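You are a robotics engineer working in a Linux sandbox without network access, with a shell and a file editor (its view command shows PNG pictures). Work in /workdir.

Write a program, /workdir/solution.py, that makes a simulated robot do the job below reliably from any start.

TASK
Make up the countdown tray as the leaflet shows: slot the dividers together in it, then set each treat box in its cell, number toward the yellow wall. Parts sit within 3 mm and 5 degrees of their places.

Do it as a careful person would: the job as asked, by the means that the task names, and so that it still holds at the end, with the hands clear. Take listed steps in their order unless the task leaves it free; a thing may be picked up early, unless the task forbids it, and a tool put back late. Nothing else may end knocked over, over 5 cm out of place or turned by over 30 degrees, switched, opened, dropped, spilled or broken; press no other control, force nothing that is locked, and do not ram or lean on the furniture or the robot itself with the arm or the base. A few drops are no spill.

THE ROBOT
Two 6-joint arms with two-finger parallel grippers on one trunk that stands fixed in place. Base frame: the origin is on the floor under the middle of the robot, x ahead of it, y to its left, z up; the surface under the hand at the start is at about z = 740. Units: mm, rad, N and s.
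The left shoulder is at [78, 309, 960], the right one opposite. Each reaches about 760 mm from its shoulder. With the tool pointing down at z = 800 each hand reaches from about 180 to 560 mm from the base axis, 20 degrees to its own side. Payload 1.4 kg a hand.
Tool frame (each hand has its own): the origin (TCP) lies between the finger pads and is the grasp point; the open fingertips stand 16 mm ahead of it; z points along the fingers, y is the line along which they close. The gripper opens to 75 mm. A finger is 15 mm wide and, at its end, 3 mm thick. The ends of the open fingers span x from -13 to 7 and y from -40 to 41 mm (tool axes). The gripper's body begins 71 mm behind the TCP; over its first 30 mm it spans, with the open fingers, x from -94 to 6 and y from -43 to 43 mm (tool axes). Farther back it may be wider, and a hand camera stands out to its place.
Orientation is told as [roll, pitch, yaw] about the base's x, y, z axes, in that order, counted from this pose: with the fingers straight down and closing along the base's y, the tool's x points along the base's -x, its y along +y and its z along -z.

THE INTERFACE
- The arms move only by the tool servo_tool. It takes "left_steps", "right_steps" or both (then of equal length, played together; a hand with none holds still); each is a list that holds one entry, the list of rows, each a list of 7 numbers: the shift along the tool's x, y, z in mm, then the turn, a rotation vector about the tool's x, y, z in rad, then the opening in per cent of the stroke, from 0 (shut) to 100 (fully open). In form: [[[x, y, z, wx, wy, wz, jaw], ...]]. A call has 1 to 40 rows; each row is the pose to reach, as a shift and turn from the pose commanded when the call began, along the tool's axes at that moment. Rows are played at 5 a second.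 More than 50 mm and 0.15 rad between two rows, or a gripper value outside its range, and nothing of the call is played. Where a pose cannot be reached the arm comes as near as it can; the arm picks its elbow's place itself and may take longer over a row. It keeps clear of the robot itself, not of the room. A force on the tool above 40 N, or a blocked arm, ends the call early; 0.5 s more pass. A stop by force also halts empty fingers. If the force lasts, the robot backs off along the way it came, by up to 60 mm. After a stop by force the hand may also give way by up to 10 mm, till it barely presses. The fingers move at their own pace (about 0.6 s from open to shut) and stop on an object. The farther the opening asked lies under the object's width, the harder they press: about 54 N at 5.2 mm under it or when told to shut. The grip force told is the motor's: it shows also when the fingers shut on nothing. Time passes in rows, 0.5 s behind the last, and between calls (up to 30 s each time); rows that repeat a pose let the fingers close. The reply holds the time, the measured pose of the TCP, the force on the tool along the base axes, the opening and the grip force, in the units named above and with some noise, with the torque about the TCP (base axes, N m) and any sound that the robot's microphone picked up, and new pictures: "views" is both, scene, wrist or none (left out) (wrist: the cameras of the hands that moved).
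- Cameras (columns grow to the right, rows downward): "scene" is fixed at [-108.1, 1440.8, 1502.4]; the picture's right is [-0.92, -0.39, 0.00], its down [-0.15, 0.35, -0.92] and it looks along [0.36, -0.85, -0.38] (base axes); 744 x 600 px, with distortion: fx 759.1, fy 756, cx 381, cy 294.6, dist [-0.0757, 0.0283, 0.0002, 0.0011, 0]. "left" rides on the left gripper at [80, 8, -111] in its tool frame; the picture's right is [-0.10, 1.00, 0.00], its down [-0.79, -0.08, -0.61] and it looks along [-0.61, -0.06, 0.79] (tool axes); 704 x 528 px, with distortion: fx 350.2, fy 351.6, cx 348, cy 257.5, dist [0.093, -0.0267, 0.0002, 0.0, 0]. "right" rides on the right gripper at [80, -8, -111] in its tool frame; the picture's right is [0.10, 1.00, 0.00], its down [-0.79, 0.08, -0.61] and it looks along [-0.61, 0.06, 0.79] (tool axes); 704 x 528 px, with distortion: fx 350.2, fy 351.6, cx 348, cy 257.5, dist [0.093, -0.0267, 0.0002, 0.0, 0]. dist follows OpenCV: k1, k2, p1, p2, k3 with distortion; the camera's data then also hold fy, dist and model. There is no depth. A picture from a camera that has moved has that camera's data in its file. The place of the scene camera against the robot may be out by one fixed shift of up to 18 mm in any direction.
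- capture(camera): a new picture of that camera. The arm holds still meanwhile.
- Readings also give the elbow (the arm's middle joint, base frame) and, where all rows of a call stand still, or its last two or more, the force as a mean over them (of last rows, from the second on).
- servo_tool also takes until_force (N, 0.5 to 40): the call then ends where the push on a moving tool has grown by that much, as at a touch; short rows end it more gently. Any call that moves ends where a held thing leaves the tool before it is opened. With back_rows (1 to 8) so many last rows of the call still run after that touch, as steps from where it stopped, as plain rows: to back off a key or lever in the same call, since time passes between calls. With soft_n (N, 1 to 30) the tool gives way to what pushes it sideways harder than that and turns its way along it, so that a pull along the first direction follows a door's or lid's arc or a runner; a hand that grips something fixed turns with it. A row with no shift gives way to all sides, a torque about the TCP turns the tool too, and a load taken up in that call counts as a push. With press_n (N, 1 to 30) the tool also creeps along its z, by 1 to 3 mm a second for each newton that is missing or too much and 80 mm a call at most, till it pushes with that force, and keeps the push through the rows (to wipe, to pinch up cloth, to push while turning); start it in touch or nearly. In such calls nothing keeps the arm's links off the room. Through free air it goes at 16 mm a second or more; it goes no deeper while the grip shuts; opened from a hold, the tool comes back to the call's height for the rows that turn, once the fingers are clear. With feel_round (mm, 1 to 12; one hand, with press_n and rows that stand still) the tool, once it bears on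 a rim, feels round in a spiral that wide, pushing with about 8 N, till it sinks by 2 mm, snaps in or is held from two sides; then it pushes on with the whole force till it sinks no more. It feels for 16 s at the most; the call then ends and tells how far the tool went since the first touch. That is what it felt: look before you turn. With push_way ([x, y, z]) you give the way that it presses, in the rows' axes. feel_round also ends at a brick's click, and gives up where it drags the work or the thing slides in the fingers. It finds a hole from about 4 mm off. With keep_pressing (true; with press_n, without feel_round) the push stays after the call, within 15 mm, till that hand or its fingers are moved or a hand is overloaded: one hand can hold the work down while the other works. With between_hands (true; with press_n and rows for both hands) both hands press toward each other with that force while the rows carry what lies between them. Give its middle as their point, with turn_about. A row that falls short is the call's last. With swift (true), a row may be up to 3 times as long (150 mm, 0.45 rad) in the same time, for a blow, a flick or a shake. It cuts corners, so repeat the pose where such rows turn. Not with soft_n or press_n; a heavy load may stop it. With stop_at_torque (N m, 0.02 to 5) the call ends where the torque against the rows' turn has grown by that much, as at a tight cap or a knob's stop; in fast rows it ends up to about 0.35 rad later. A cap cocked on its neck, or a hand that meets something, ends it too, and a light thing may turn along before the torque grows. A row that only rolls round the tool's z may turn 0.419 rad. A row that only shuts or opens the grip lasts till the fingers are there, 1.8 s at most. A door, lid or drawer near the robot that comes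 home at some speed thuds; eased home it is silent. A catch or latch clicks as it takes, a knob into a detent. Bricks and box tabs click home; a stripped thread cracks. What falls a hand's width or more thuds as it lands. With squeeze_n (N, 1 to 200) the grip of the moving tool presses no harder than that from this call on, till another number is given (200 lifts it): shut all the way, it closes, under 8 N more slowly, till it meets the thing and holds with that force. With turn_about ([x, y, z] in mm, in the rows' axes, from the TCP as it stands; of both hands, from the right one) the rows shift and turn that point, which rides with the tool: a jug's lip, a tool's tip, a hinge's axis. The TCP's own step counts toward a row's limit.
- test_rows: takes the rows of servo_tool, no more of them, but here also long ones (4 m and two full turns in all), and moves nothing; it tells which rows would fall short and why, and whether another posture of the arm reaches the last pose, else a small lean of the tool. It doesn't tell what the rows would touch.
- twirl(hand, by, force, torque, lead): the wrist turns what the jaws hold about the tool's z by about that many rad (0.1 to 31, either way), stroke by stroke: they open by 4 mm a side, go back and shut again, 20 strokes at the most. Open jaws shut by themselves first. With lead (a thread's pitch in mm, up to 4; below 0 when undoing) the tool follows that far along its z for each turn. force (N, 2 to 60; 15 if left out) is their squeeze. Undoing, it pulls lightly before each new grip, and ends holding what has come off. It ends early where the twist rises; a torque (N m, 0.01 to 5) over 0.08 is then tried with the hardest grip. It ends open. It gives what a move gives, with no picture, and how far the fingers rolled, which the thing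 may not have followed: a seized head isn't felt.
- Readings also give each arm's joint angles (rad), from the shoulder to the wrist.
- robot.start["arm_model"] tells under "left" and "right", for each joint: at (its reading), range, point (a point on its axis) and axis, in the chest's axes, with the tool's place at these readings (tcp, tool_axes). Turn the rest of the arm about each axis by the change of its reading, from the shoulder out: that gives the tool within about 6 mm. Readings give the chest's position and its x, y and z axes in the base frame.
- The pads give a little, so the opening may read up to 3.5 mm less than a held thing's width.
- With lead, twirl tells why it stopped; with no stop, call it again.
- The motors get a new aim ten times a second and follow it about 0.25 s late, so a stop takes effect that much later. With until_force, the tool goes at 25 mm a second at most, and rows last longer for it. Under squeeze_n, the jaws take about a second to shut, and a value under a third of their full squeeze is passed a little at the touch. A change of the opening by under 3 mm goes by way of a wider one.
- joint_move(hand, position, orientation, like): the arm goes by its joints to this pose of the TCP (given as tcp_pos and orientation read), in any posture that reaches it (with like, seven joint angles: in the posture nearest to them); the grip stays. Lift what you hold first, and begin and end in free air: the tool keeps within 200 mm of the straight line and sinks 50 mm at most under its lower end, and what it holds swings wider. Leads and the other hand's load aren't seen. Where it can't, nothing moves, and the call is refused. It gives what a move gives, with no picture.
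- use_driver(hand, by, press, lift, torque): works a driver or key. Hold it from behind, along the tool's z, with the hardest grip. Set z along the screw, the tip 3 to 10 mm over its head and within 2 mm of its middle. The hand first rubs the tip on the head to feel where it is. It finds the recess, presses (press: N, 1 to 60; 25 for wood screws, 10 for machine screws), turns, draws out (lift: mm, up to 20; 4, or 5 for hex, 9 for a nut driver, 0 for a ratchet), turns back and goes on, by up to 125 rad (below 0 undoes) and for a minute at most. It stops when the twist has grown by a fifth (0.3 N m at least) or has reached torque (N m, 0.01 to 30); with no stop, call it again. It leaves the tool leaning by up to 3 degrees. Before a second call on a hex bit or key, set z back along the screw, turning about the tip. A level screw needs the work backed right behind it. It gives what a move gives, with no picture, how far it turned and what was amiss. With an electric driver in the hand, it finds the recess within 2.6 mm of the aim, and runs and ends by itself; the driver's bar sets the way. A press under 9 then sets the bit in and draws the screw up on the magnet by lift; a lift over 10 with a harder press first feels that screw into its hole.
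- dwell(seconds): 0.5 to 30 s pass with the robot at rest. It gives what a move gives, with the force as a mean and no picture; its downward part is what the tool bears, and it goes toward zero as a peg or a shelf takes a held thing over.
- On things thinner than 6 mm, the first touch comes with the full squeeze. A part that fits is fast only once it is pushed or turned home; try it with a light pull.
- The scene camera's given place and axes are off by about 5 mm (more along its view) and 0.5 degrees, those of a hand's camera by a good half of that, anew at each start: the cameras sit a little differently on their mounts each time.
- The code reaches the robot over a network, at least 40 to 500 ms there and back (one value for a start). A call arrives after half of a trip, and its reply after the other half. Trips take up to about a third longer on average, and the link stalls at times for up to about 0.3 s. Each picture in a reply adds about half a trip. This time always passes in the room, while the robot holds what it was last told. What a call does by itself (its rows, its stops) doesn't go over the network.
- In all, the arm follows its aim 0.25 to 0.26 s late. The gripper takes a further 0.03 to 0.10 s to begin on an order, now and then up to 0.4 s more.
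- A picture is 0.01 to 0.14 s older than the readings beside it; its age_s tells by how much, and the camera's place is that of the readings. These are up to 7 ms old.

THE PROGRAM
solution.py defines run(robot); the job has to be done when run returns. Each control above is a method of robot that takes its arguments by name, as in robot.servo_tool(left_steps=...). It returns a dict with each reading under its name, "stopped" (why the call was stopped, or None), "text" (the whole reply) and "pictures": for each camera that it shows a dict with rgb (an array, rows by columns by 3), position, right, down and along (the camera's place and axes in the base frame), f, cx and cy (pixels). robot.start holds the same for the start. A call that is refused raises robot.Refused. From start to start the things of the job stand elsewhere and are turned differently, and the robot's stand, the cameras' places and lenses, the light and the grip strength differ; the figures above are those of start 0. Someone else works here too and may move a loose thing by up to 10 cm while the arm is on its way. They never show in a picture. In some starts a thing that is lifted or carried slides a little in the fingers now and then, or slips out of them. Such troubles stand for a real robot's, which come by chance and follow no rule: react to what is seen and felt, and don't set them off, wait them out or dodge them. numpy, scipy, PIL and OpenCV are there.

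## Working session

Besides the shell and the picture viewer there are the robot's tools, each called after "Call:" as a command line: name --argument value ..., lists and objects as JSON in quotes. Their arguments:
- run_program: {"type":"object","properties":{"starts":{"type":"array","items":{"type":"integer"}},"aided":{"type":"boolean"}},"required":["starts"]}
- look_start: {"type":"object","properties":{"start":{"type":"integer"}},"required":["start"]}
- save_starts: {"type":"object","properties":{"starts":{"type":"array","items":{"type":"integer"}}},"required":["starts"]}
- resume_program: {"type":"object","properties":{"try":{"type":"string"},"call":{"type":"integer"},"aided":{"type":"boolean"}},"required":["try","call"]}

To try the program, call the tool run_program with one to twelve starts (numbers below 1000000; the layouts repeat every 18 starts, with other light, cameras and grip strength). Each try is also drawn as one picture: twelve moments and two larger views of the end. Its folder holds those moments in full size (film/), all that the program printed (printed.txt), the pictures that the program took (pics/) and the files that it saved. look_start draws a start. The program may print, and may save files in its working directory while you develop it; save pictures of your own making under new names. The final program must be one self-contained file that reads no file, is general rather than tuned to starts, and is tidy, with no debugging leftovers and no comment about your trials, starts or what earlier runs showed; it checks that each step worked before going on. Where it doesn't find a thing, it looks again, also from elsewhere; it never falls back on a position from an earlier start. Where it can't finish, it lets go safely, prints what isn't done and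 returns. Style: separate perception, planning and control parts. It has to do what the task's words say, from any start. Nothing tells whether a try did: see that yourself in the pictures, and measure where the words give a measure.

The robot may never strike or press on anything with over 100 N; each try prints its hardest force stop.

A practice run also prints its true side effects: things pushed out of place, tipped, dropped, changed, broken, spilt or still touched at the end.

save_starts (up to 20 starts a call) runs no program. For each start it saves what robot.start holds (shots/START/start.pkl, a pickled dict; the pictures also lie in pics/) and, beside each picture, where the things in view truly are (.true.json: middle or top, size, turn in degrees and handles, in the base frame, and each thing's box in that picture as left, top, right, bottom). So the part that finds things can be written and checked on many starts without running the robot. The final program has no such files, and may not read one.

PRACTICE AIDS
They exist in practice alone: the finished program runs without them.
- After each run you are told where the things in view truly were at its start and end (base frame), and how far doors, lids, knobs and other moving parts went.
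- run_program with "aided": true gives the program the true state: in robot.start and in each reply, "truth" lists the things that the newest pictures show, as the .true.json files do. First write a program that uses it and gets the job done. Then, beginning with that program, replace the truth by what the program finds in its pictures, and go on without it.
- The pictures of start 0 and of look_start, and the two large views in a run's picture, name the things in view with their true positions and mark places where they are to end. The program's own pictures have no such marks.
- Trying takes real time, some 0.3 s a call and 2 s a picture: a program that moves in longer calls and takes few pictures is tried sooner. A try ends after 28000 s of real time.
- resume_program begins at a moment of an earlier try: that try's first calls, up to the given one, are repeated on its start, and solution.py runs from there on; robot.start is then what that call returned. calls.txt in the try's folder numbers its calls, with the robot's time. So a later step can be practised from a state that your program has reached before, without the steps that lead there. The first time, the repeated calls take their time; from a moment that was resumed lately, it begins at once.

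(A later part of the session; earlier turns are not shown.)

View /workdir/pics/a.png

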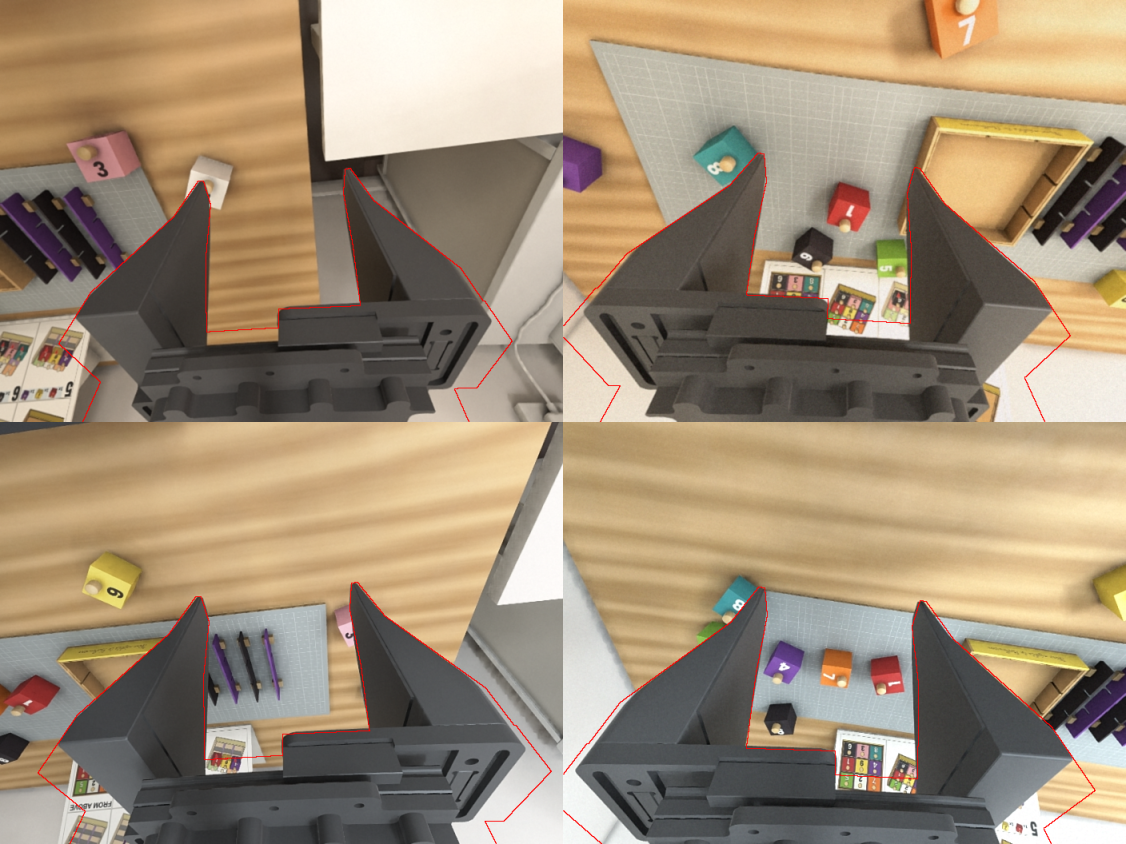

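```bash
cd /workdir; ls; ls src dev runs; wc -l src/*.py dev/*.py; cat src/p1_geometry.py src/p2_job.py
```

```text
dev
pics
runs
shots
solution.py
src
start0
summ.py
dev:
C007.npy
M15.npy
base.py
devlog.py
fit0.py
kin.py
lib.py
mont.py
poses.pkl
t1.py
t2.py
t3.py
t4.py
t5.py
t6.py
t7.py
t8.py
vis0.py

runs:
002_start9
003_start15
004_start12

src:
p1_geometry.py
p2_job.py
p3_arm.py
p4_see.py
p6_control.py
  123 src/p1_geometry.py
   16 src/p2_job.py
  126 src/p3_arm.py
  277 src/p4_see.py
  109 src/p6_control.py
   74 dev/base.py
   21 dev/devlog.py
  106 dev/fit0.py
    8 dev/kin.py
   17 dev/lib.py
    9 dev/mont.py
   14 dev/t1.py
   11 dev/t2.py
    5 dev/t3.py
   18 dev/t4.py
   28 dev/t5.py
   35 dev/t6.py
   51 dev/t7.py
   12 dev/t8.py
   28 dev/vis0.py
 1088 total
"""Make up the countdown tray: slot the four dividers in, then set the nine treat boxes in their cells.

The arms' readings are too coarse for the fits, so every hand picture is matched against the known
shapes (mat, tray, fingers, parts). That tells where the hand truly is and how it holds a part.
All places are in the board frame: origin on the mat under the tray's middle, x away from the
yellow wall, y toward the divider rack, z up. Units: mm, rad, N.

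Parts of this file: geometry, the job, arm model, perception, planning, control, the task.
"""
import itertools
import math

import cv2
import numpy as np

# ======================================================================================
# Geometry
# ======================================================================================

EYE = np.eye(3)
DOWN = np.diag([-1.0, 1.0, -1.0])
DEG = math.pi / 180


def rotation(vector):
    return cv2.Rodrigues(np.asarray(vector, float))[0]


def rotation_vector(matrix):
    skew_part = np.array([matrix[2, 1] - matrix[1, 2], matrix[0, 2] - matrix[2, 0], matrix[1, 0] - matrix[0, 1]]) / 2
    sine, cosine = np.linalg.norm(skew_part), (np.trace(matrix) - 1) / 2
    if sine < 1e-6:
        return skew_part if cosine > 0 else cv2.Rodrigues(np.ascontiguousarray(matrix))[0].ravel()
    return skew_part * math.atan2(sine, cosine) / sine


def frame(axes=EYE, origin=(0, 0, 0)):
    pose = np.eye(4)
    pose[:3, :3], pose[:3, 3] = axes, origin
    return pose


def shift(x=0.0, y=0.0, z=0.0):
    return frame(EYE, (x, y, z))


def turn(x=0.0, y=0.0, z=0.0):
    return frame(rotation((x, y, z)))


def inverse(pose):
    return frame(pose[:3, :3].T, -pose[:3, :3].T @ pose[:3, 3])


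def apply(pose, points):
    return np.asarray(points, float) @ pose[:3, :3].T + pose[:3, 3]


def step_pose(step):
    """Pose of a six-number step: shift, then rotation vector."""
    return frame(rotation(step[3:]), step[:3])


def pose_step(pose):
    return np.r_[pose[:3, 3], rotation_vector(pose[:3, :3])]


def adjoint(pose):
    """Carries a small step from the axes of `pose` into the axes that `pose` is given in."""
    axes, (x, y, z) = pose[:3, :3], pose[:3, 3]
    cross = np.array([[0, -z, y], [z, 0, -x], [-y, x, 0]])
    return np.block([[axes, cross @ axes], [np.zeros((3, 3)), axes]])


def spread(millimetres, degrees):
    """Covariance of a pose from standard deviations, one for all axes or one for each."""
    return np.diag(np.r_[np.broadcast_to(millimetres, 3), np.broadcast_to(degrees, 3) * DEG] ** 2)


def heading(pose):
    return math.atan2(pose[1, 0], pose[0, 0])


def lean(pose):
    return math.acos(min(1.0, max(-1.0, pose[2, 2])))


def wrap(angle):
    return (angle + math.pi) % (2 * math.pi) - math.pi


def unit(vectors):
    return vectors / np.maximum(np.linalg.norm(vectors, axis=-1, keepdims=True), 1e-9)


def hand_pose(position, yaw, pitch):
    """Tool pose with its camera looking along `yaw` and the fingers tipped that way by `pitch`."""
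    return frame(rotation((0, 0, yaw)) @ rotation((0, -pitch, 0)) @ DOWN, position)


def corners(low, high):
    return np.array(list(itertools.product(*zip(low, high))), float)


def points_along(start, end, spacing, margin=0.0):
    """Evenly spaced points on a line, and its direction at each."""
    start, end = np.asarray(start, float), np.asarray(end, float)
    length = np.linalg.norm(end - start)
    count = max(1, int((length - 2 * margin) / spacing))
    way = (end - start) / length
    distances = margin + (np.arange(count) + 0.5) * (length - 2 * margin) / count
    return start + distances[:, None] * way, np.tile(way, (count, 1))


def ray_hits_block(eye, points, low, high):
    """Which sight lines from `eye` to `points` pass through the block between `low` and `high`."""
    rays = points - eye
    rays = np.where(np.abs(rays) < 1e-9, 1e-9, rays)
    first, second = (np.asarray(low) - eye) / rays, (np.asarray(high) - eye) / rays
    enter, leave = np.minimum(first, second).max(1), np.maximum(first, second).min(1)
    return (enter < leave) & (leave > 0) & (enter < 1)


# ======================================================================================
# The job: shapes of the things and the leaflet's steps
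# ======================================================================================

MAT_HEIGHT = 746.0                                   # of the mat's top, in the robot's base frame
TABLE = -6.0
MAT = ((-115.0, -450.0, TABLE), (185.0, 350.0, 0.0))
GRID_PITCH = 10.0
TRAY = ((-84.5, -84.5, 0.0), (84.5, 84.5, 32.0))
TRAY_FLOOR = 3.0
CELL_PITCH = 53.0
DIVIDER = ((-80.5, -1.5, 0.0), (80.5, 1.5, 28.0))    # in its own frame, as are the box's shapes
RACK = (125.0, 167.0, 209.0, 251.0)                  # y of the rack's four places
BOX = ((-23.5, -23.5, 0.0), (23.5, 23.5, 44.0))
```

```bash
cd /workdir; cat src/p3_arm.py src/p6_control.py
```

```text
# ======================================================================================
# Arm model: kinematics, and the readings' errors as learnt from the pictures
# ======================================================================================

SIDE = {"left": 1, "right": -1}
UPPER_ARM, FOREARM, FOREARM_BEND = 264.0, math.hypot(60, 245), math.atan2(60, 245)
SHOULDER_OFFSET, WRIST_LINK, HAND_LENGTH, HAND_OFFSET = 20.0, 74.0, 166.3, 44.0
JOINT_LOW = np.array([-2.583, -1.536, FOREARM_BEND, -1.536, 0.035, -2.059])
JOINT_HIGH = np.array([3.019, 2.059, 3.054, 1.536, 3.107, 2.059])
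BACKLASH = 0.0025                                    # play of the first joint, to either side


def arm_root(hand):
    return shift(60.0, 300.0 * SIDE[hand], 960.0)


def forward(hand, joints):
    """Tool pose in the frame of the arm's root."""
    side = SIDE[hand]
    upper, fore, wrist = joints[1], joints[1] + joints[2] - FOREARM_BEND, joints[1] + joints[2] + joints[3]
    link, across = np.array([math.sin(wrist), 0, math.cos(wrist)]), np.array([math.cos(wrist), 0, -math.sin(wrist)])
    centre = WRIST_LINK * link + [SHOULDER_OFFSET + UPPER_ARM * math.sin(upper) + FOREARM * math.sin(fore), 0,
                                  UPPER_ARM * math.cos(upper) + FOREARM * math.cos(fore)]
    z = math.sin(joints[4]) * link + [0, -side * math.cos(joints[4]), 0]
    axes = rotation(-side * joints[5] * z) @ np.array([across, np.cross(z, across), z]).T
    return turn(z=-side * joints[0]) @ frame(axes, centre + HAND_LENGTH * z + HAND_OFFSET * axes[:, 0])


def backward(hand, pose):
    """Joint angles for a tool pose in the frame of the arm's root; the elbow is straight if it is too far."""
    side = SIDE[hand]
    centre = pose[:3, 3] - HAND_LENGTH * pose[:3, 2] - HAND_OFFSET * pose[:3, 0]
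    azimuth = math.atan2(centre[1], centre[0])
    x, _, z = (rotation((0, 0, -azimuth)) @ pose[:3, :3]).T
    wrist = math.atan2(z[0], z[2]) % (2 * math.pi)
    out = math.hypot(centre[0], centre[1]) - WRIST_LINK * math.sin(wrist) - SHOULDER_OFFSET
    up = centre[2] - WRIST_LINK * math.cos(wrist)
    cosine = min(1.0, max(-1.0, (out ** 2 + up ** 2 - UPPER_ARM ** 2 - FOREARM ** 2) / (2 * UPPER_ARM * FOREARM)))
    bend = math.acos(cosine)
    upper = math.atan2(out, up) - math.atan2(FOREARM * math.sin(bend), UPPER_ARM + FOREARM * cosine)
    across = np.array([math.cos(wrist), 0, -math.sin(wrist)])
    roll = -side * math.atan2(np.cross(across, x) @ z, across @ x)
    elbow = bend + FOREARM_BEND
    return np.array([-side * azimuth, upper, elbow, wrist - upper - elbow, math.acos(min(1.0, max(-1.0, -side * z[1]))), roll])


def joint_margin(joints):
    """How far the nearest joint is from the end of its range; a straight elbow counts as one."""
    margins = np.minimum(joints - JOINT_LOW, JOINT_HIGH - joints)
    margins[2] -= 0.25
    return float(margins.min())


def gravity_levers(hand, joints):
    """Rough share of the arm's weight that each of the joints 2 to 5 bears."""
    hand_mass = apply(forward(hand, np.r_[0.0, joints[1:]]), (-HAND_OFFSET, 0, -110))
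    elbow = SHOULDER_OFFSET + UPPER_ARM * math.sin(joints[1])
    wrist = elbow + FOREARM * math.sin(joints[1] + joints[2] - FOREARM_BEND)
    return np.array([(hand_mass[0] + 0.7 * elbow) / 700, (hand_mass[0] - elbow) / 250,
                     (hand_mass[0] - wrist) / 100, -SIDE[hand] * hand_mass[1] / 50])


class ArmModel:
    """Kalman filter that learns where a hand truly is in the board frame, given the joints' readings."""

    ROOT, OFFSETS, SAG, MOUNT, PLAY, LOCAL = slice(0, 6), slice(6, 11), slice(11, 15), slice(15, 21), 21, slice(22, 28)
    LOCAL_SPREAD = spread(0.5, 0.1)

    def __init__(self, hand, mount):
        self.hand, self.mount = hand, mount
        self.root = shift(z=-MAT_HEIGHT) @ arm_root(hand)
        self.state = np.zeros(28)
        self.state[4], self.state[self.SAG] = -1.2 * DEG, np.array([0.65, 0.2, 0.45, 0.5]) * DEG
        deviations = np.r_[30, 30, 4, np.array([0.5, 0.6, 3]) * DEG, np.array([1, 1.5, 2, 2.5, 2.5]) * DEG,
                           np.full(4, 0.3 * DEG), np.full(3, 1.0), np.full(3, 0.3 * DEG), BACKLASH]
        self.covariance = np.diag(np.r_[deviations ** 2, np.diag(self.LOCAL_SPREAD)])

    def tool(self, joints, state=None):
        state = self.state if state is None else state
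        true = joints + np.r_[state[self.PLAY], state[self.OFFSETS]] + np.r_[0, state[self.SAG] * gravity_levers(self.hand, joints), 0]
        return (self.root @ step_pose(state[self.ROOT]) @ forward(self.hand, true)
                @ step_pose(state[self.MOUNT]) @ step_pose(state[self.LOCAL]))

    def joints_for(self, pose):
        """Readings at which the tool truly has this pose."""
        to_root = inverse(self.root @ step_pose(self.state[self.ROOT]))
        wanted = backward(self.hand, to_root @ pose)
        joints = wanted - np.r_[0, self.state[self.OFFSETS]]
        for _ in range(3):
            joints = joints + wanted - backward(self.hand, to_root @ self.tool(joints))
        return joints

    def _sensitivity(self, joints, state):
        back = inverse(self.tool(joints, state))
        return np.stack([pose_step(back @ self.tool(joints, state + 1e-4 * way)) / 1e-4 for way in np.eye(len(state))], 1)

    def camera(self, joints):
        """Expected camera pose, and its covariance in the camera's axes."""
        change = adjoint(inverse(self.mount)) @ self._sensitivity(joints, self.state)
        return self.tool(joints) @ self.mount, change @ self.covariance @ change.T

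    def moved(self, before, after, centred):
        """Let the short-lived errors fade over a move; `centred` if it ended with a dither."""
        keep = math.exp(-np.abs(after - before).max() / 0.25 - 0.05)
        scale = np.ones(len(self.state))
        scale[self.PLAY], scale[self.LOCAL] = 0.0, keep
        play = 0.0 if centred else np.clip(self.state[self.PLAY] - (after[0] - before[0]), -BACKLASH, BACKLASH)
        self.state *= scale
        self.state[self.PLAY] = play
        self.covariance *= np.outer(scale, scale)
        self.covariance[self.PLAY, self.PLAY] = (0.7 * BACKLASH) ** 2
        self.covariance[self.LOCAL, self.LOCAL] += (1 - keep ** 2) * self.LOCAL_SPREAD

    def observe(self, joints, camera, covariance):
        """Take in a measured camera pose with its covariance in the camera's axes."""
        measured = camera @ inverse(self.mount)
        noise = adjoint(self.mount) @ covariance @ adjoint(self.mount).T + spread(0.1, 0.03)
        state = self.state
        for _ in range(2):
            change = self._sensitivity(joints, state)
            gain = self.covariance @ change.T @ np.linalg.inv(change @ self.covariance @ change.T + noise)
            surprise = pose_step(inverse(self.tool(joints, state)) @ measured) + change @ (state - self.state)
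            state = self.state + gain @ surprise
        self.state, self.covariance = state, self.covariance - gain @ change @ self.covariance


# ======================================================================================
# Control: moving one arm and looking through its camera
# ======================================================================================

OPEN = 75.0
DITHER = (0.016, -0.014, 0.012, -0.010, 0.008, -0.006, 0.004, -0.002)
DITHER_SHARES = np.array([0.8, 1.0, -1.0, 1.0, 0.6, 0.6])


def picture_pose(picture):
    return frame(np.array([picture["right"], picture["down"], picture["along"]], float).T, picture["position"])


class Arm:
    """One arm: plays paths, keeps its model up to date and takes pictures."""

    def __init__(self, robot, hand):
        self.robot, self.hand, self.opening, self.stopped = robot, hand, OPEN, None
        self._read(robot.start)
        self.command = self.reading
        mount = np.array([[-0.097 * SIDE[hand], -0.787, -0.609], [0.995, -0.077 * SIDE[hand], -0.06 * SIDE[hand]], [0, -0.612, 0.791]])
        left, _, right = np.linalg.svd(mount)
        self.model = ArmModel(hand, frame(left @ right, (80, 8 * SIDE[hand], -111.5)))
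        self.mount_covariance = adjoint(self.model.mount) @ spread((3, 3, 4), 0.3) @ adjoint(self.model.mount).T

    def _read(self, reply):
        roll, pitch, yaw = reply[self.hand + "_orientation"]
        pose = shift(*reply[self.hand + "_tcp_pos"]) @ turn(z=yaw) @ turn(y=pitch) @ turn(x=roll) @ frame(DOWN)
        self.reading = inverse(arm_root(self.hand)) @ pose
        self.joints = backward(self.hand, self.reading)
        self.gap = reply[self.hand + "_finger_gap"]

    @property
    def pose(self):
        """Where the tool truly is."""
        return self.model.tool(self.joints)

    def play(self, path, opening=None, centred=False, **options):
        """Play a path of joint readings, one to a row. False if the robot stopped it."""
        self.opening = self.opening if opening is None else opening
        poses = [forward(self.hand, joints) for joints in path]
        while poses:
            part, poses = poses[:40], poses[40:]
            rows = [[*map(float, pose_step(inverse(self.command) @ pose)), 100 * self.opening / OPEN] for pose in part]
            reply = self.robot.servo_tool(**{self.hand + "_steps": [rows]}, **options)
            before, self.command, self.stopped = self.joints, part[-1], reply["stopped"]
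            self._read(reply)
            self.model.moved(before, self.joints, centred)
            if self.stopped:
                self.command = self.reading
                return False
        return True

    def path_to(self, goal, speed=200.0, start=None):
        """Rows along the joints from the commanded pose to these joint readings."""
        start = backward(self.hand, self.command) if start is None else start
        fine = [forward(self.hand, start + (goal - start) * share) for share in np.linspace(0, 1, 9)]
        steps = np.array([pose_step(inverse(a) @ b) for a, b in zip(fine, fine[1:])])
        count = math.ceil(8 * max(np.linalg.norm(steps[:, :3], axis=1).max() / (speed / 5), np.linalg.norm(steps[:, 3:], axis=1).max() / 0.13, 0.01))
        return [start + (goal - start) * (row + 1) / count for row in range(count)]

    def go(self, *poses, speed=200.0, dither=False, opening=None, **options):
        """Move through these true tool poses; a fading dither at the end shakes off the joints' friction."""
        path = []
        for pose in poses:
            path += self.path_to(self.model.joints_for(pose), speed, path[-1] if path else None)
        if dither:
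            path += [path[-1] + swing * DITHER_SHARES for swing in DITHER] + [path[-1]]
        return self.play(path, opening, dither, **options)

    def grip(self, opening, **options):
        return self.play([backward(self.hand, self.command)], opening, **options)

    def capture(self):
        return View(self.robot.capture(camera=self.hand)["pictures"][self.hand])

    def learn_mount(self, view):
        fit = fit_fingers(view, self.hand, self.gap, self.model.mount, self.mount_covariance + spread(0.3, 0.02))
        if fit.inliers >= 35:
            self.model.mount, self.mount_covariance = inverse(fit.pose), fit.covariance
        return fit.inliers >= 35

    def locate(self, view):
        """Find the camera's pose for a picture taken at the present joints."""
        fit = fit_board(view, *self.model.camera(self.joints))
        view.on_board = board_fit_is_good(fit)
        if view.on_board:
            covariance = np.linalg.inv(fit.information + np.linalg.inv(spread(100, 30)))
            self.model.observe(self.joints, inverse(fit.pose), adjoint(fit.pose) @ covariance @ adjoint(fit.pose).T)
        view.camera = self.pose @ self.model.mount
        view.hidden = hand_mask(view, self.hand, self.gap, self.model.mount, 3)
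        view.fit = fit
        return view

    def look(self):
        return self.locate(self.capture())


def find_board(arm, view):
    """Look for the board in a picture and place the arm's root by it. Gives the board's pose on the table."""
    camera = arm.pose @ arm.model.mount
    fits = [(fit_board(view, inverse(guess) @ camera, spread(8, 2)), guess) for guess in guess_board(view, camera)]
    fit, guess = max(fits, key=lambda pair: pair[0].inliers)
    if not board_fit_is_good(fit):
        return None
    tray = camera @ fit.pose
    return shift(*tray[:2, 3]) @ turn(z=heading(tray)), fit
```

```bash
cd /workdir; cat src/p4_see.py; cat dev/lib.py dev/devlog.py dev/t8.py dev/mont.py
```

```text
# ======================================================================================
# Perception: matching known shapes to a picture
# ======================================================================================

class View:
    """One picture of a hand camera. `camera` is its pose in the board frame, once that is known."""

    def __init__(self, picture):
        self.rgb = picture["rgb"].astype(np.float32)
        self.size = np.array(self.rgb.shape[1::-1])
        self.focal = np.array([picture["f"], picture.get("fy", picture["f"])])
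        self.centre = np.array([picture["cx"], picture["cy"]])
        self.distortion = np.array(picture.get("dist", np.zeros(5)), float)
        self.level = float(np.percentile(self.rgb[::4, ::4].sum(-1), 70))
        self.camera = None
        self.on_board = False

    def project(self, points):
        """Pixels of points given in the camera's frame."""
        flat = points[..., :2] / np.maximum(points[..., 2:], 1e-3)
        square = np.minimum((flat ** 2).sum(-1, keepdims=True), 3.0)
        k1, k2, p1, p2, k3 = self.distortion
        skew = 2 * flat * (flat @ [p2, p1])[..., None] + square * [p2, p1]
        return (flat * (1 + square * (k1 + square * (k2 + square * k3))) + skew) * self.focal + self.centre

    def rays(self, pixels):
        """Sight lines, in the camera's frame, of these pixels."""
        matrix = np.array([[self.focal[0], 0, self.centre[0]], [0, self.focal[1], self.centre[1]], [0, 0, 1]])
        flat = cv2.undistortPoints(np.asarray(pixels, float).reshape(-1, 1, 2), matrix, self.distortion).reshape(-1, 2)
        return np.c_[flat, np.ones(len(flat))]

    def inside(self, pixels, margin=2):
        return ((pixels >= margin) & (pixels <= self.size - 1 - margin)).all(-1)

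    def shows(self, points, margin=2):
        return (points[..., 2] > 20) & self.inside(self.project(points), margin)

    def sample(self, pixels, image=None):
        if not pixels.size:
            return np.zeros(pixels.shape[:-1] + (3,))
        places = pixels.reshape(len(pixels), -1, 2).astype(np.float32)
        values = cv2.remap(self.rgb if image is None else image, places, None, cv2.INTER_LINEAR, borderMode=cv2.BORDER_REPLICATE)
        return values.reshape(*pixels.shape[:-1], -1)


class Profiles:
    """Colours across a shape's edges. `pose` takes the shape's points into the camera's frame."""

    def __init__(self, view, pose, points, ways, reach):
        shown = view.shows(apply(pose, points), 4)
        self.view, self.points, self.ways, self.reach = view, points[shown], ways[shown], reach
        self.pixels = view.project(apply(pose, self.points))
        along = unit(view.project(apply(pose, self.points + 0.1 * self.ways)) - self.pixels)
        self.normals = along[:, ::-1] * [1, -1]
        across, beside = np.arange(-reach - 3, reach + 4), np.array([-1.5, 0, 1.5])
        places = (self.pixels[:, None, None] + across[:, None, None] * self.normals[:, None, None]
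                  + beside[:, None] * along[:, None, None])
        self.colours = view.sample(places).mean(2)
        self.light = self.colours.sum(-1)
        self.warmth = (self.colours[..., 0] - self.colours[..., 2]) / (self.light + 10)

    def at(self, values, offset):
        """A profile's values `offset` pixels along the normal from each place that is searched."""
        return values[:, 3 + offset:values.shape[1] - 3 + offset]

    def slope(self, values):
        return self.at(values, 1) - self.at(values, -1) + 0.4 * (self.at(values, 2) - self.at(values, -2))

    def matches(self, strength, allowed, least, weight=1.0):
        """The strongest allowed peak of each profile, as rows of point, normal, pixel and weight."""
        peaks = (strength[:, 1:-1] >= strength[:, :-2]) & (strength[:, 1:-1] >= strength[:, 2:]) & allowed[:, 1:-1]
        nearness = 1 - 0.3 * (np.arange(1 - self.reach, self.reach) / self.reach) ** 2
        rows, best = np.arange(len(strength)), (strength[:, 1:-1] * peaks * nearness).argmax(1) + 1
        before, top, after = (strength[rows, best + step] for step in (-1, 0, 1))
        offset = best - self.reach + np.clip((before - after) / np.minimum(2 * (before - 2 * top + after), -1e-6), -0.5, 0.5)
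        pixels = self.pixels + self.normals * offset[:, None]
        found = peaks[rows, best - 1] & (top > least) & self.view.inside(pixels, 4)
        return np.c_[self.points, self.normals, pixels, np.broadcast_to(weight, len(rows))][found]


class Fit:
    """Pose of a shape in the camera's frame, fitted to its edges, starting from an expected pose.

    `find_edges(pose, reach)` gives the matches within `reach` pixels. Covariances are in the shape's axes.
    """

    def __init__(self, view, expected, covariance, find_edges, reaches, start=None):
        self.view, self.pose = view, expected if start is None else start
        prior = np.linalg.inv(covariance)
        for reach in reaches:
            self.matches = find_edges(self.pose, reach)
            scale = max(reach / 3, 0.7)
            for _ in range(3):
                self.errors, change = self._linearise()
                weights = self.matches[:, 7] / (1 + (self.errors / scale) ** 2) ** 2 / scale ** 2
                self.information = (change * weights[:, None]).T @ change
                pull = change.T @ (weights * self.errors) - prior @ pose_step(inverse(expected) @ self.pose)
                self.pose = self.pose @ step_pose(np.linalg.solve(self.information + prior, pull))
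        self.covariance = np.linalg.inv(self.information + prior)
        self.inliers = int((np.abs(self.errors) < 0.8).sum())
        self.share = self.inliers / max(len(self.errors), 1)

    def _linearise(self):
        points, normals, found = self.matches[:, :3], self.matches[:, 3:5], self.matches[:, 5:7]
        seen = apply(self.pose, points)
        pixels = self.view.project(seen)
        slopes = np.stack([((self.view.project(seen + 0.01 * axis) - pixels) * normals).sum(1) / 0.01
                           for axis in self.pose[:3, :3].T], 1)
        return ((found - pixels) * normals).sum(1), np.hstack([slopes, np.cross(points, slopes)])


def reaches_from(pixels):
    """Search widths that narrow down from this many pixels."""
    reaches = [int(min(max(pixels, 4), 45))]
    while reaches[-1] > 4:
        reaches.append(max(4, int(reaches[-1] * 0.6)))
    return reaches + [3, 3, 2]


def block_edges(eye, block, spacing, faces_seen=1, margin=1.5):
    """Points on those edges of a block that bound one face seen from `eye` (its outline) or two (its creases).

    On the outline the profiles' normals point into the block.
    """
    bounds = np.array(block, float)
    seen = np.array([eye < bounds[0], eye > bounds[1]])
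    points, ways = [np.zeros((0, 3))], [np.zeros((0, 3))]
    for axis, end_a, end_b in itertools.product(range(3), (0, 1), (0, 1)):
        a, b = (axis + 1) % 3, (axis + 2) % 3
        if int(seen[end_a, a]) + int(seen[end_b, b]) == faces_seen:
            line = bounds.copy()
            line[:, a], line[:, b] = bounds[end_a, a], bounds[end_b, b]
            if np.cross(line[1] - line[0], line[0] - eye) @ (bounds.mean(0) - line[0]) < 0:
                line = line[::-1]
            along, way = points_along(*line, spacing, min(margin, 0.3 * np.ptp(line[:, axis])))
            points.append(along)
            ways.append(way)
    return np.vstack(points), np.vstack(ways)


def join(lines):
    points, ways = zip(*lines)
    return np.vstack(points), np.vstack(ways)


# ---- The board: mat outline, tray outline and the mat's grid --------------------------

def _board_lines():
    (x0, y0, _), (x1, y1, _) = MAT
    ring = [(x0, y0, 0), (x0, y1, 0), (x1, y1, 0), (x1, y0, 0), (x0, y0, 0)]
    x0, y0, x1, y1 = x0 + GRID_PITCH, y0 + GRID_PITCH, x1 - GRID_PITCH, y1 - GRID_PITCH
    grid = ([points_along((x, y0, 0), (x, y1, 0), GRID_PITCH) for x in np.arange(x0, x1 + 1, GRID_PITCH)]
            + [points_along((x0, y, 0), (x1, y, 0), GRID_PITCH) for y in np.arange(y0, y1 + 1, GRID_PITCH)])
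    return join([points_along(a, b, 8, 3) for a, b in zip(ring, ring[1:])]), join(grid)


MAT_OUTLINE, MAT_GRID = _board_lines()
MAT_WARMTH = 0.075                                   # the grey mat stays below this, wood and card lie above


def mat_border_matches(view, pose, points, ways, reach):
    """Edges with the grey mat on one side and wood or card on the other."""
    across = Profiles(view, pose, points, ways, reach)
    on_mat = (across.at(across.warmth, -3) < MAT_WARMTH) & (across.at(across.light, -3) > 0.45 * view.level)
    on_wood = np.maximum(across.at(across.warmth, 2), across.at(across.warmth, 3)) > MAT_WARMTH + 0.015
    return across.matches(across.slope(across.colours[..., 0] - across.colours[..., 2]), on_mat & on_wood, 18, 0.2)


def grid_matches(view, pose, points, ways, reach):
    """Thin bright lines on the mat, where they lie far enough apart in the picture."""
    across = Profiles(view, pose, points, ways, reach)
    neighbours = view.project(apply(pose, across.points + GRID_PITCH * across.ways[:, [1, 0, 2]]))
    light, at = across.light, across.at
    ridge = 2 * at(light, 0) + at(light, 1) + at(light, -1) - 2 * at(light, 2) - 2 * at(light, -2)
    plain = ((np.abs(((neighbours - across.pixels) * across.normals).sum(1)) > 6) & (light.min(1) > 0.45 * view.level)
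             & (np.ptp(across.colours, axis=2) < 1.2 * MAT_WARMTH * light).all(1))
    even = np.abs(at(light, 3) - at(light, -3)) < 0.5 * ridge
    return across.matches(ridge / (at(light, 0) + 1), even & plain[:, None], 0.035, 0.2)


def fit_board(view, camera, covariance):
    """Fit the board, starting from an expected camera pose with its covariance in the camera's axes."""
    def find_edges(pose, reach):
        eye = inverse(pose)[:3, 3]

        def unhidden(points, ways):
            free = ~ray_hits_block(eye, points, (-88, -88, -1), (88, 88, 34))
            return points[free], ways[free]

        found = [mat_border_matches(view, pose, *join([block_edges(eye, TRAY, 4), unhidden(*MAT_OUTLINE)]), reach)]
        if reach <= 3:
            found.append(grid_matches(view, pose, *unhidden(*MAT_GRID), reach))
        return np.vstack(found)

    deviations = np.sqrt(np.diag(covariance))
    pixels = 3.5 * view.focal[0] * (deviations[:3].max() / max(camera[2, 3], 100) + deviations[3:].max())
    return Fit(view, inverse(camera), adjoint(camera) @ (4 * covariance) @ adjoint(camera).T, find_edges, reaches_from(pixels))


def board_fit_is_good(fit):
    return fit.inliers >= 120 and fit.share >= 0.7


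def guess_board(view, camera):
    """Likely poses of the board in the frame of `camera`, best first: the mat and tray seen as from above."""
    cell, low, high = 8.0, np.array([100.0, -900.0]), np.array([1000.0, 900.0])
    x, y = np.meshgrid(np.arange(low[0], high[0], cell), np.arange(low[1], high[1], cell), indexing="ij")
    seen = apply(inverse(camera), np.stack([x, y, np.full(x.shape, 5.0)], -1))
    colours = view.sample(view.project(seen), cv2.blur(view.rgb, (5, 5)))
    light = colours.sum(-1)
    grey = (np.ptp(colours, axis=-1) < MAT_WARMTH * light) & (light > 0.65 * view.level)
    wood = (colours[..., 0] - colours[..., 2] > (MAT_WARMTH + 0.015) * light) & (light > 0.5 * view.level)
    evidence = ((grey * 1.0 - wood) * view.shows(seen)).astype(np.float32)
    dx, dy = np.meshgrid(np.arange(-45, 46) * cell, np.arange(-68, 69) * cell, indexing="ij")
    guesses = []
    for yaw in np.arange(-30, 31, 5) * DEG:
        local = np.stack([dx, dy], -1) @ rotation((0, 0, yaw))[:2, :2]

        def within(block, margin):
            return ((local > np.array(block[0][:2]) - margin) & (local < np.array(block[1][:2]) + margin)).all(-1)

        template = 2.0 * within(MAT, 0) - within(MAT, 40) - 4.0 * within(TRAY, 0)
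        score = cv2.filter2D(evidence, -1, template.astype(np.float32), borderType=cv2.BORDER_CONSTANT)
        best = np.unravel_index(score.argmax(), score.shape)
        guesses.append((float(score.max()), shift(x[best], y[best]) @ turn(z=yaw)))
    return [pose for _, pose in sorted(guesses, key=lambda guess: -guess[0])[:3]]


# ---- The hand itself --------------------------------------------------------------------

FINGER_FACE, FINGER_TIP = 7.5, 11.7                  # x and z of the finger's corner that the camera sees
FINGER_BACKS = ((2.0, 6.0, 8.3, 21.3), (2.6, 6.5, 8.8, 21.7))      # thickness of either finger ...
FINGER_LEVELS = (8.7, -13.3, -19.3, -50.3)                         # ... at these z


def finger_lines(hand, gap):
    """Points on the outline of the fingers' backs and tips, with normals that point off the fingers."""
    backs, tips = [], []
    for way, thickness in zip((-SIDE[hand], SIDE[hand]), FINGER_BACKS):
        knots = [(FINGER_FACE, way * (gap / 2 + y), z) for y, z in zip(thickness, FINGER_LEVELS)][::way]
        backs += [points_along(*knots[:2], 2), points_along(*knots[2:], 2)]
        middle = way * (gap / 2 + 1.1)
        tips.append(points_along((FINGER_FACE, middle - 0.5, FINGER_TIP), (FINGER_FACE, middle + 0.5, FINGER_TIP), 0.24))
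    return join(backs), join(tips)


def fit_fingers(view, hand, gap, mount, covariance):
    """Fit the open fingers: this gives the camera's true place on the hand."""
    backs, tips = finger_lines(hand, gap)

    def find_edges(pose, reach):
        found = []
        for (points, ways), weight in ((backs, 0.3), (tips, 1.0))[:1 if reach > 12 else 2]:
            across = Profiles(view, pose, points, ways, reach)
            dark = (across.at(across.light, -3) < 0.75 * view.level) & (np.abs(across.at(across.warmth, -3)) < 0.13)
            found.append(across.matches(across.slope(across.light), dark, 80, weight))
        return np.vstack(found)

    return Fit(view, inverse(mount), covariance, find_edges, (30, 20, 13, 12, 10, 5, 3, 2, 2))


def hand_mask(view, hand, gap, mount, margin):
    """Pixels that the hand covers, with `margin` pixels to spare."""
    mask = np.zeros(view.rgb.shape[:2], np.uint8)
    solids = [corners((-94, -43, -125), (8, 43, -71))]
    for way in (-1, 1):
        sections = ((FINGER_TIP + 0.5, -8, 2.6), (-16, -20, 7), (-54, -55, 23.5), (-71, -90, 23.5))
        rings = [corners((far, way * gap / 2, z), (FINGER_FACE, way * (gap / 2 + thickness), z)) for z, far, thickness in sections]
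        solids += [np.vstack(pair) for pair in zip(rings, rings[1:])]
    slider = SIDE[hand] * (gap / 2 + 23.5)
    solids.append(corners((-20, slider, -77), (8, slider - SIDE[hand] * 58, -66)))
    for solid in solids:
        pixels = view.project(apply(inverse(mount), solid))
        cv2.fillConvexPoly(mask, cv2.convexHull(np.round(pixels).astype(np.int32)), 1)
    return cv2.dilate(mask, np.ones((2 * margin + 1, 2 * margin + 1), np.uint8))


import glob,pickle,sys,json
sys.path.insert(0,'/workdir/dev')
from mont import mont
for _f in sorted(glob.glob('/workdir/src/p*.py')): exec(compile(open(_f).read(),_f,'exec'))
np.set_printoptions(precision=2,suppress=True,linewidth=200)
class Fake:
    def __init__(s,start): s.start=start
def truth(s):
    T={}
    for c in ['scene','right','left']:
        for t in json.load(open(f'/workdir/shots/{s}/pics/000_{c}.true.json'))['things']: T.setdefault(t['name'],t)
    d=min([t for c in ['scene','right','left'] for t in json.load(open(f'/workdir/shots/{s}/pics/000_{c}.true.json'))['things'] if 'divider' in t['name']],key=lambda t:t['centre'][1])
    T['tray']=(d['centre'][0],d['centre'][1]-125)
    return T
def bgr(v): return v.rgb[...,::-1].astype(np.uint8).copy()
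def dots(im,uv,col,r=1):
    for p in uv: cv2.circle(im,tuple(np.round(p).astype(int)),r,col,-1)


# ---- DEV ONLY
import pickle as _pk, time as _time, traceback as _tb
class _Log:
    def __init__(s,r): s._r=r;s.start=r.start;s.Refused=r.Refused;s.log=[('start',{},r.start)];s.t0=_time.time()
    def __getattr__(s,n):
        def f(**k):
            r=getattr(s._r,n)(**k);s.log.append((n,k,dict(r)))
            if r.get('stopped') or 'sound' in r.get('text','') or 'heard' in r.get('text',''): print('   [call %d]'%(len(s.log)-1),r.get('stopped'),[l for l in r['text'].split('\n') if 'sound' in l or 'heard' in l])
            return r
        return f
_run=run
def run(robot):
    np.set_printoptions(precision=2,suppress=True,linewidth=200)
    global LOG
    LOG=_Log(robot)
    try: _run(LOG)
    except Exception: _tb.print_exc();print(_tb.format_exc())
    finally:
        _pk.dump(LOG.log,open('log.pkl','wb'));print('real',round(_time.time()-LOG.t0),'cpu',round(_time.process_time()),'calls',len(LOG.log),'pics',sum(e[0]=='capture' for e in LOG.log))
exec(open('/workdir/dev/lib.py').read())
import time
ims=[];off=[]
for s in range(18):
    d=pickle.load(open(f'shots/{s}/start.pkl','rb'));T=truth(s)
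    for h in SIDE:
        a=Arm(Fake(d),h);v=View(d['pictures'][h]);m0=a.model.mount;ok=a.learn_mount(v);off.append((a.model.mount-m0)[:3,3])
        t0=time.time();b=find_board(a,v)
        print(s,h,ok,off[-1].round(1),None if b is None else ((b[0][:2,3]-T['tray']).round(),round(heading(b[0])/DEG,1),b[1].inliers,round(b[1].share,2)),round(time.time()-t0,2))
        if s in(1,6):
            im=bgr(v);m=hand_mask(v,h,75,a.model.mount,0);im[cv2.morphologyEx(m,cv2.MORPH_GRADIENT,np.ones((2,2)))>0]=(0,0,255);ims.append(im)
print(np.mean(off,0));mont(ims,'pics/a.png',2,.8)
import cv2,numpy as np,sys
def mont(ims,out,cols=3,scale=1):
    ims=[cv2.imread(i) if isinstance(i,str) else i for i in ims]
    h,w=ims[0].shape[:2]
    ims=[cv2.resize(i,(int(w*scale),int(h*scale)),interpolation=cv2.INTER_AREA if scale<1 else cv2.INTER_CUBIC) for i in ims]
    while len(ims)%cols: ims.append(np.zeros_like(ims[0]))
    cv2.imwrite(out,np.vstack([np.hstack(ims[i:i+cols]) for i in range(0,len(ims),cols)]))
if __name__=='__main__':
    mont(sys.argv[4:],sys.argv[1],int(sys.argv[2]),float(sys.argv[3]))
```

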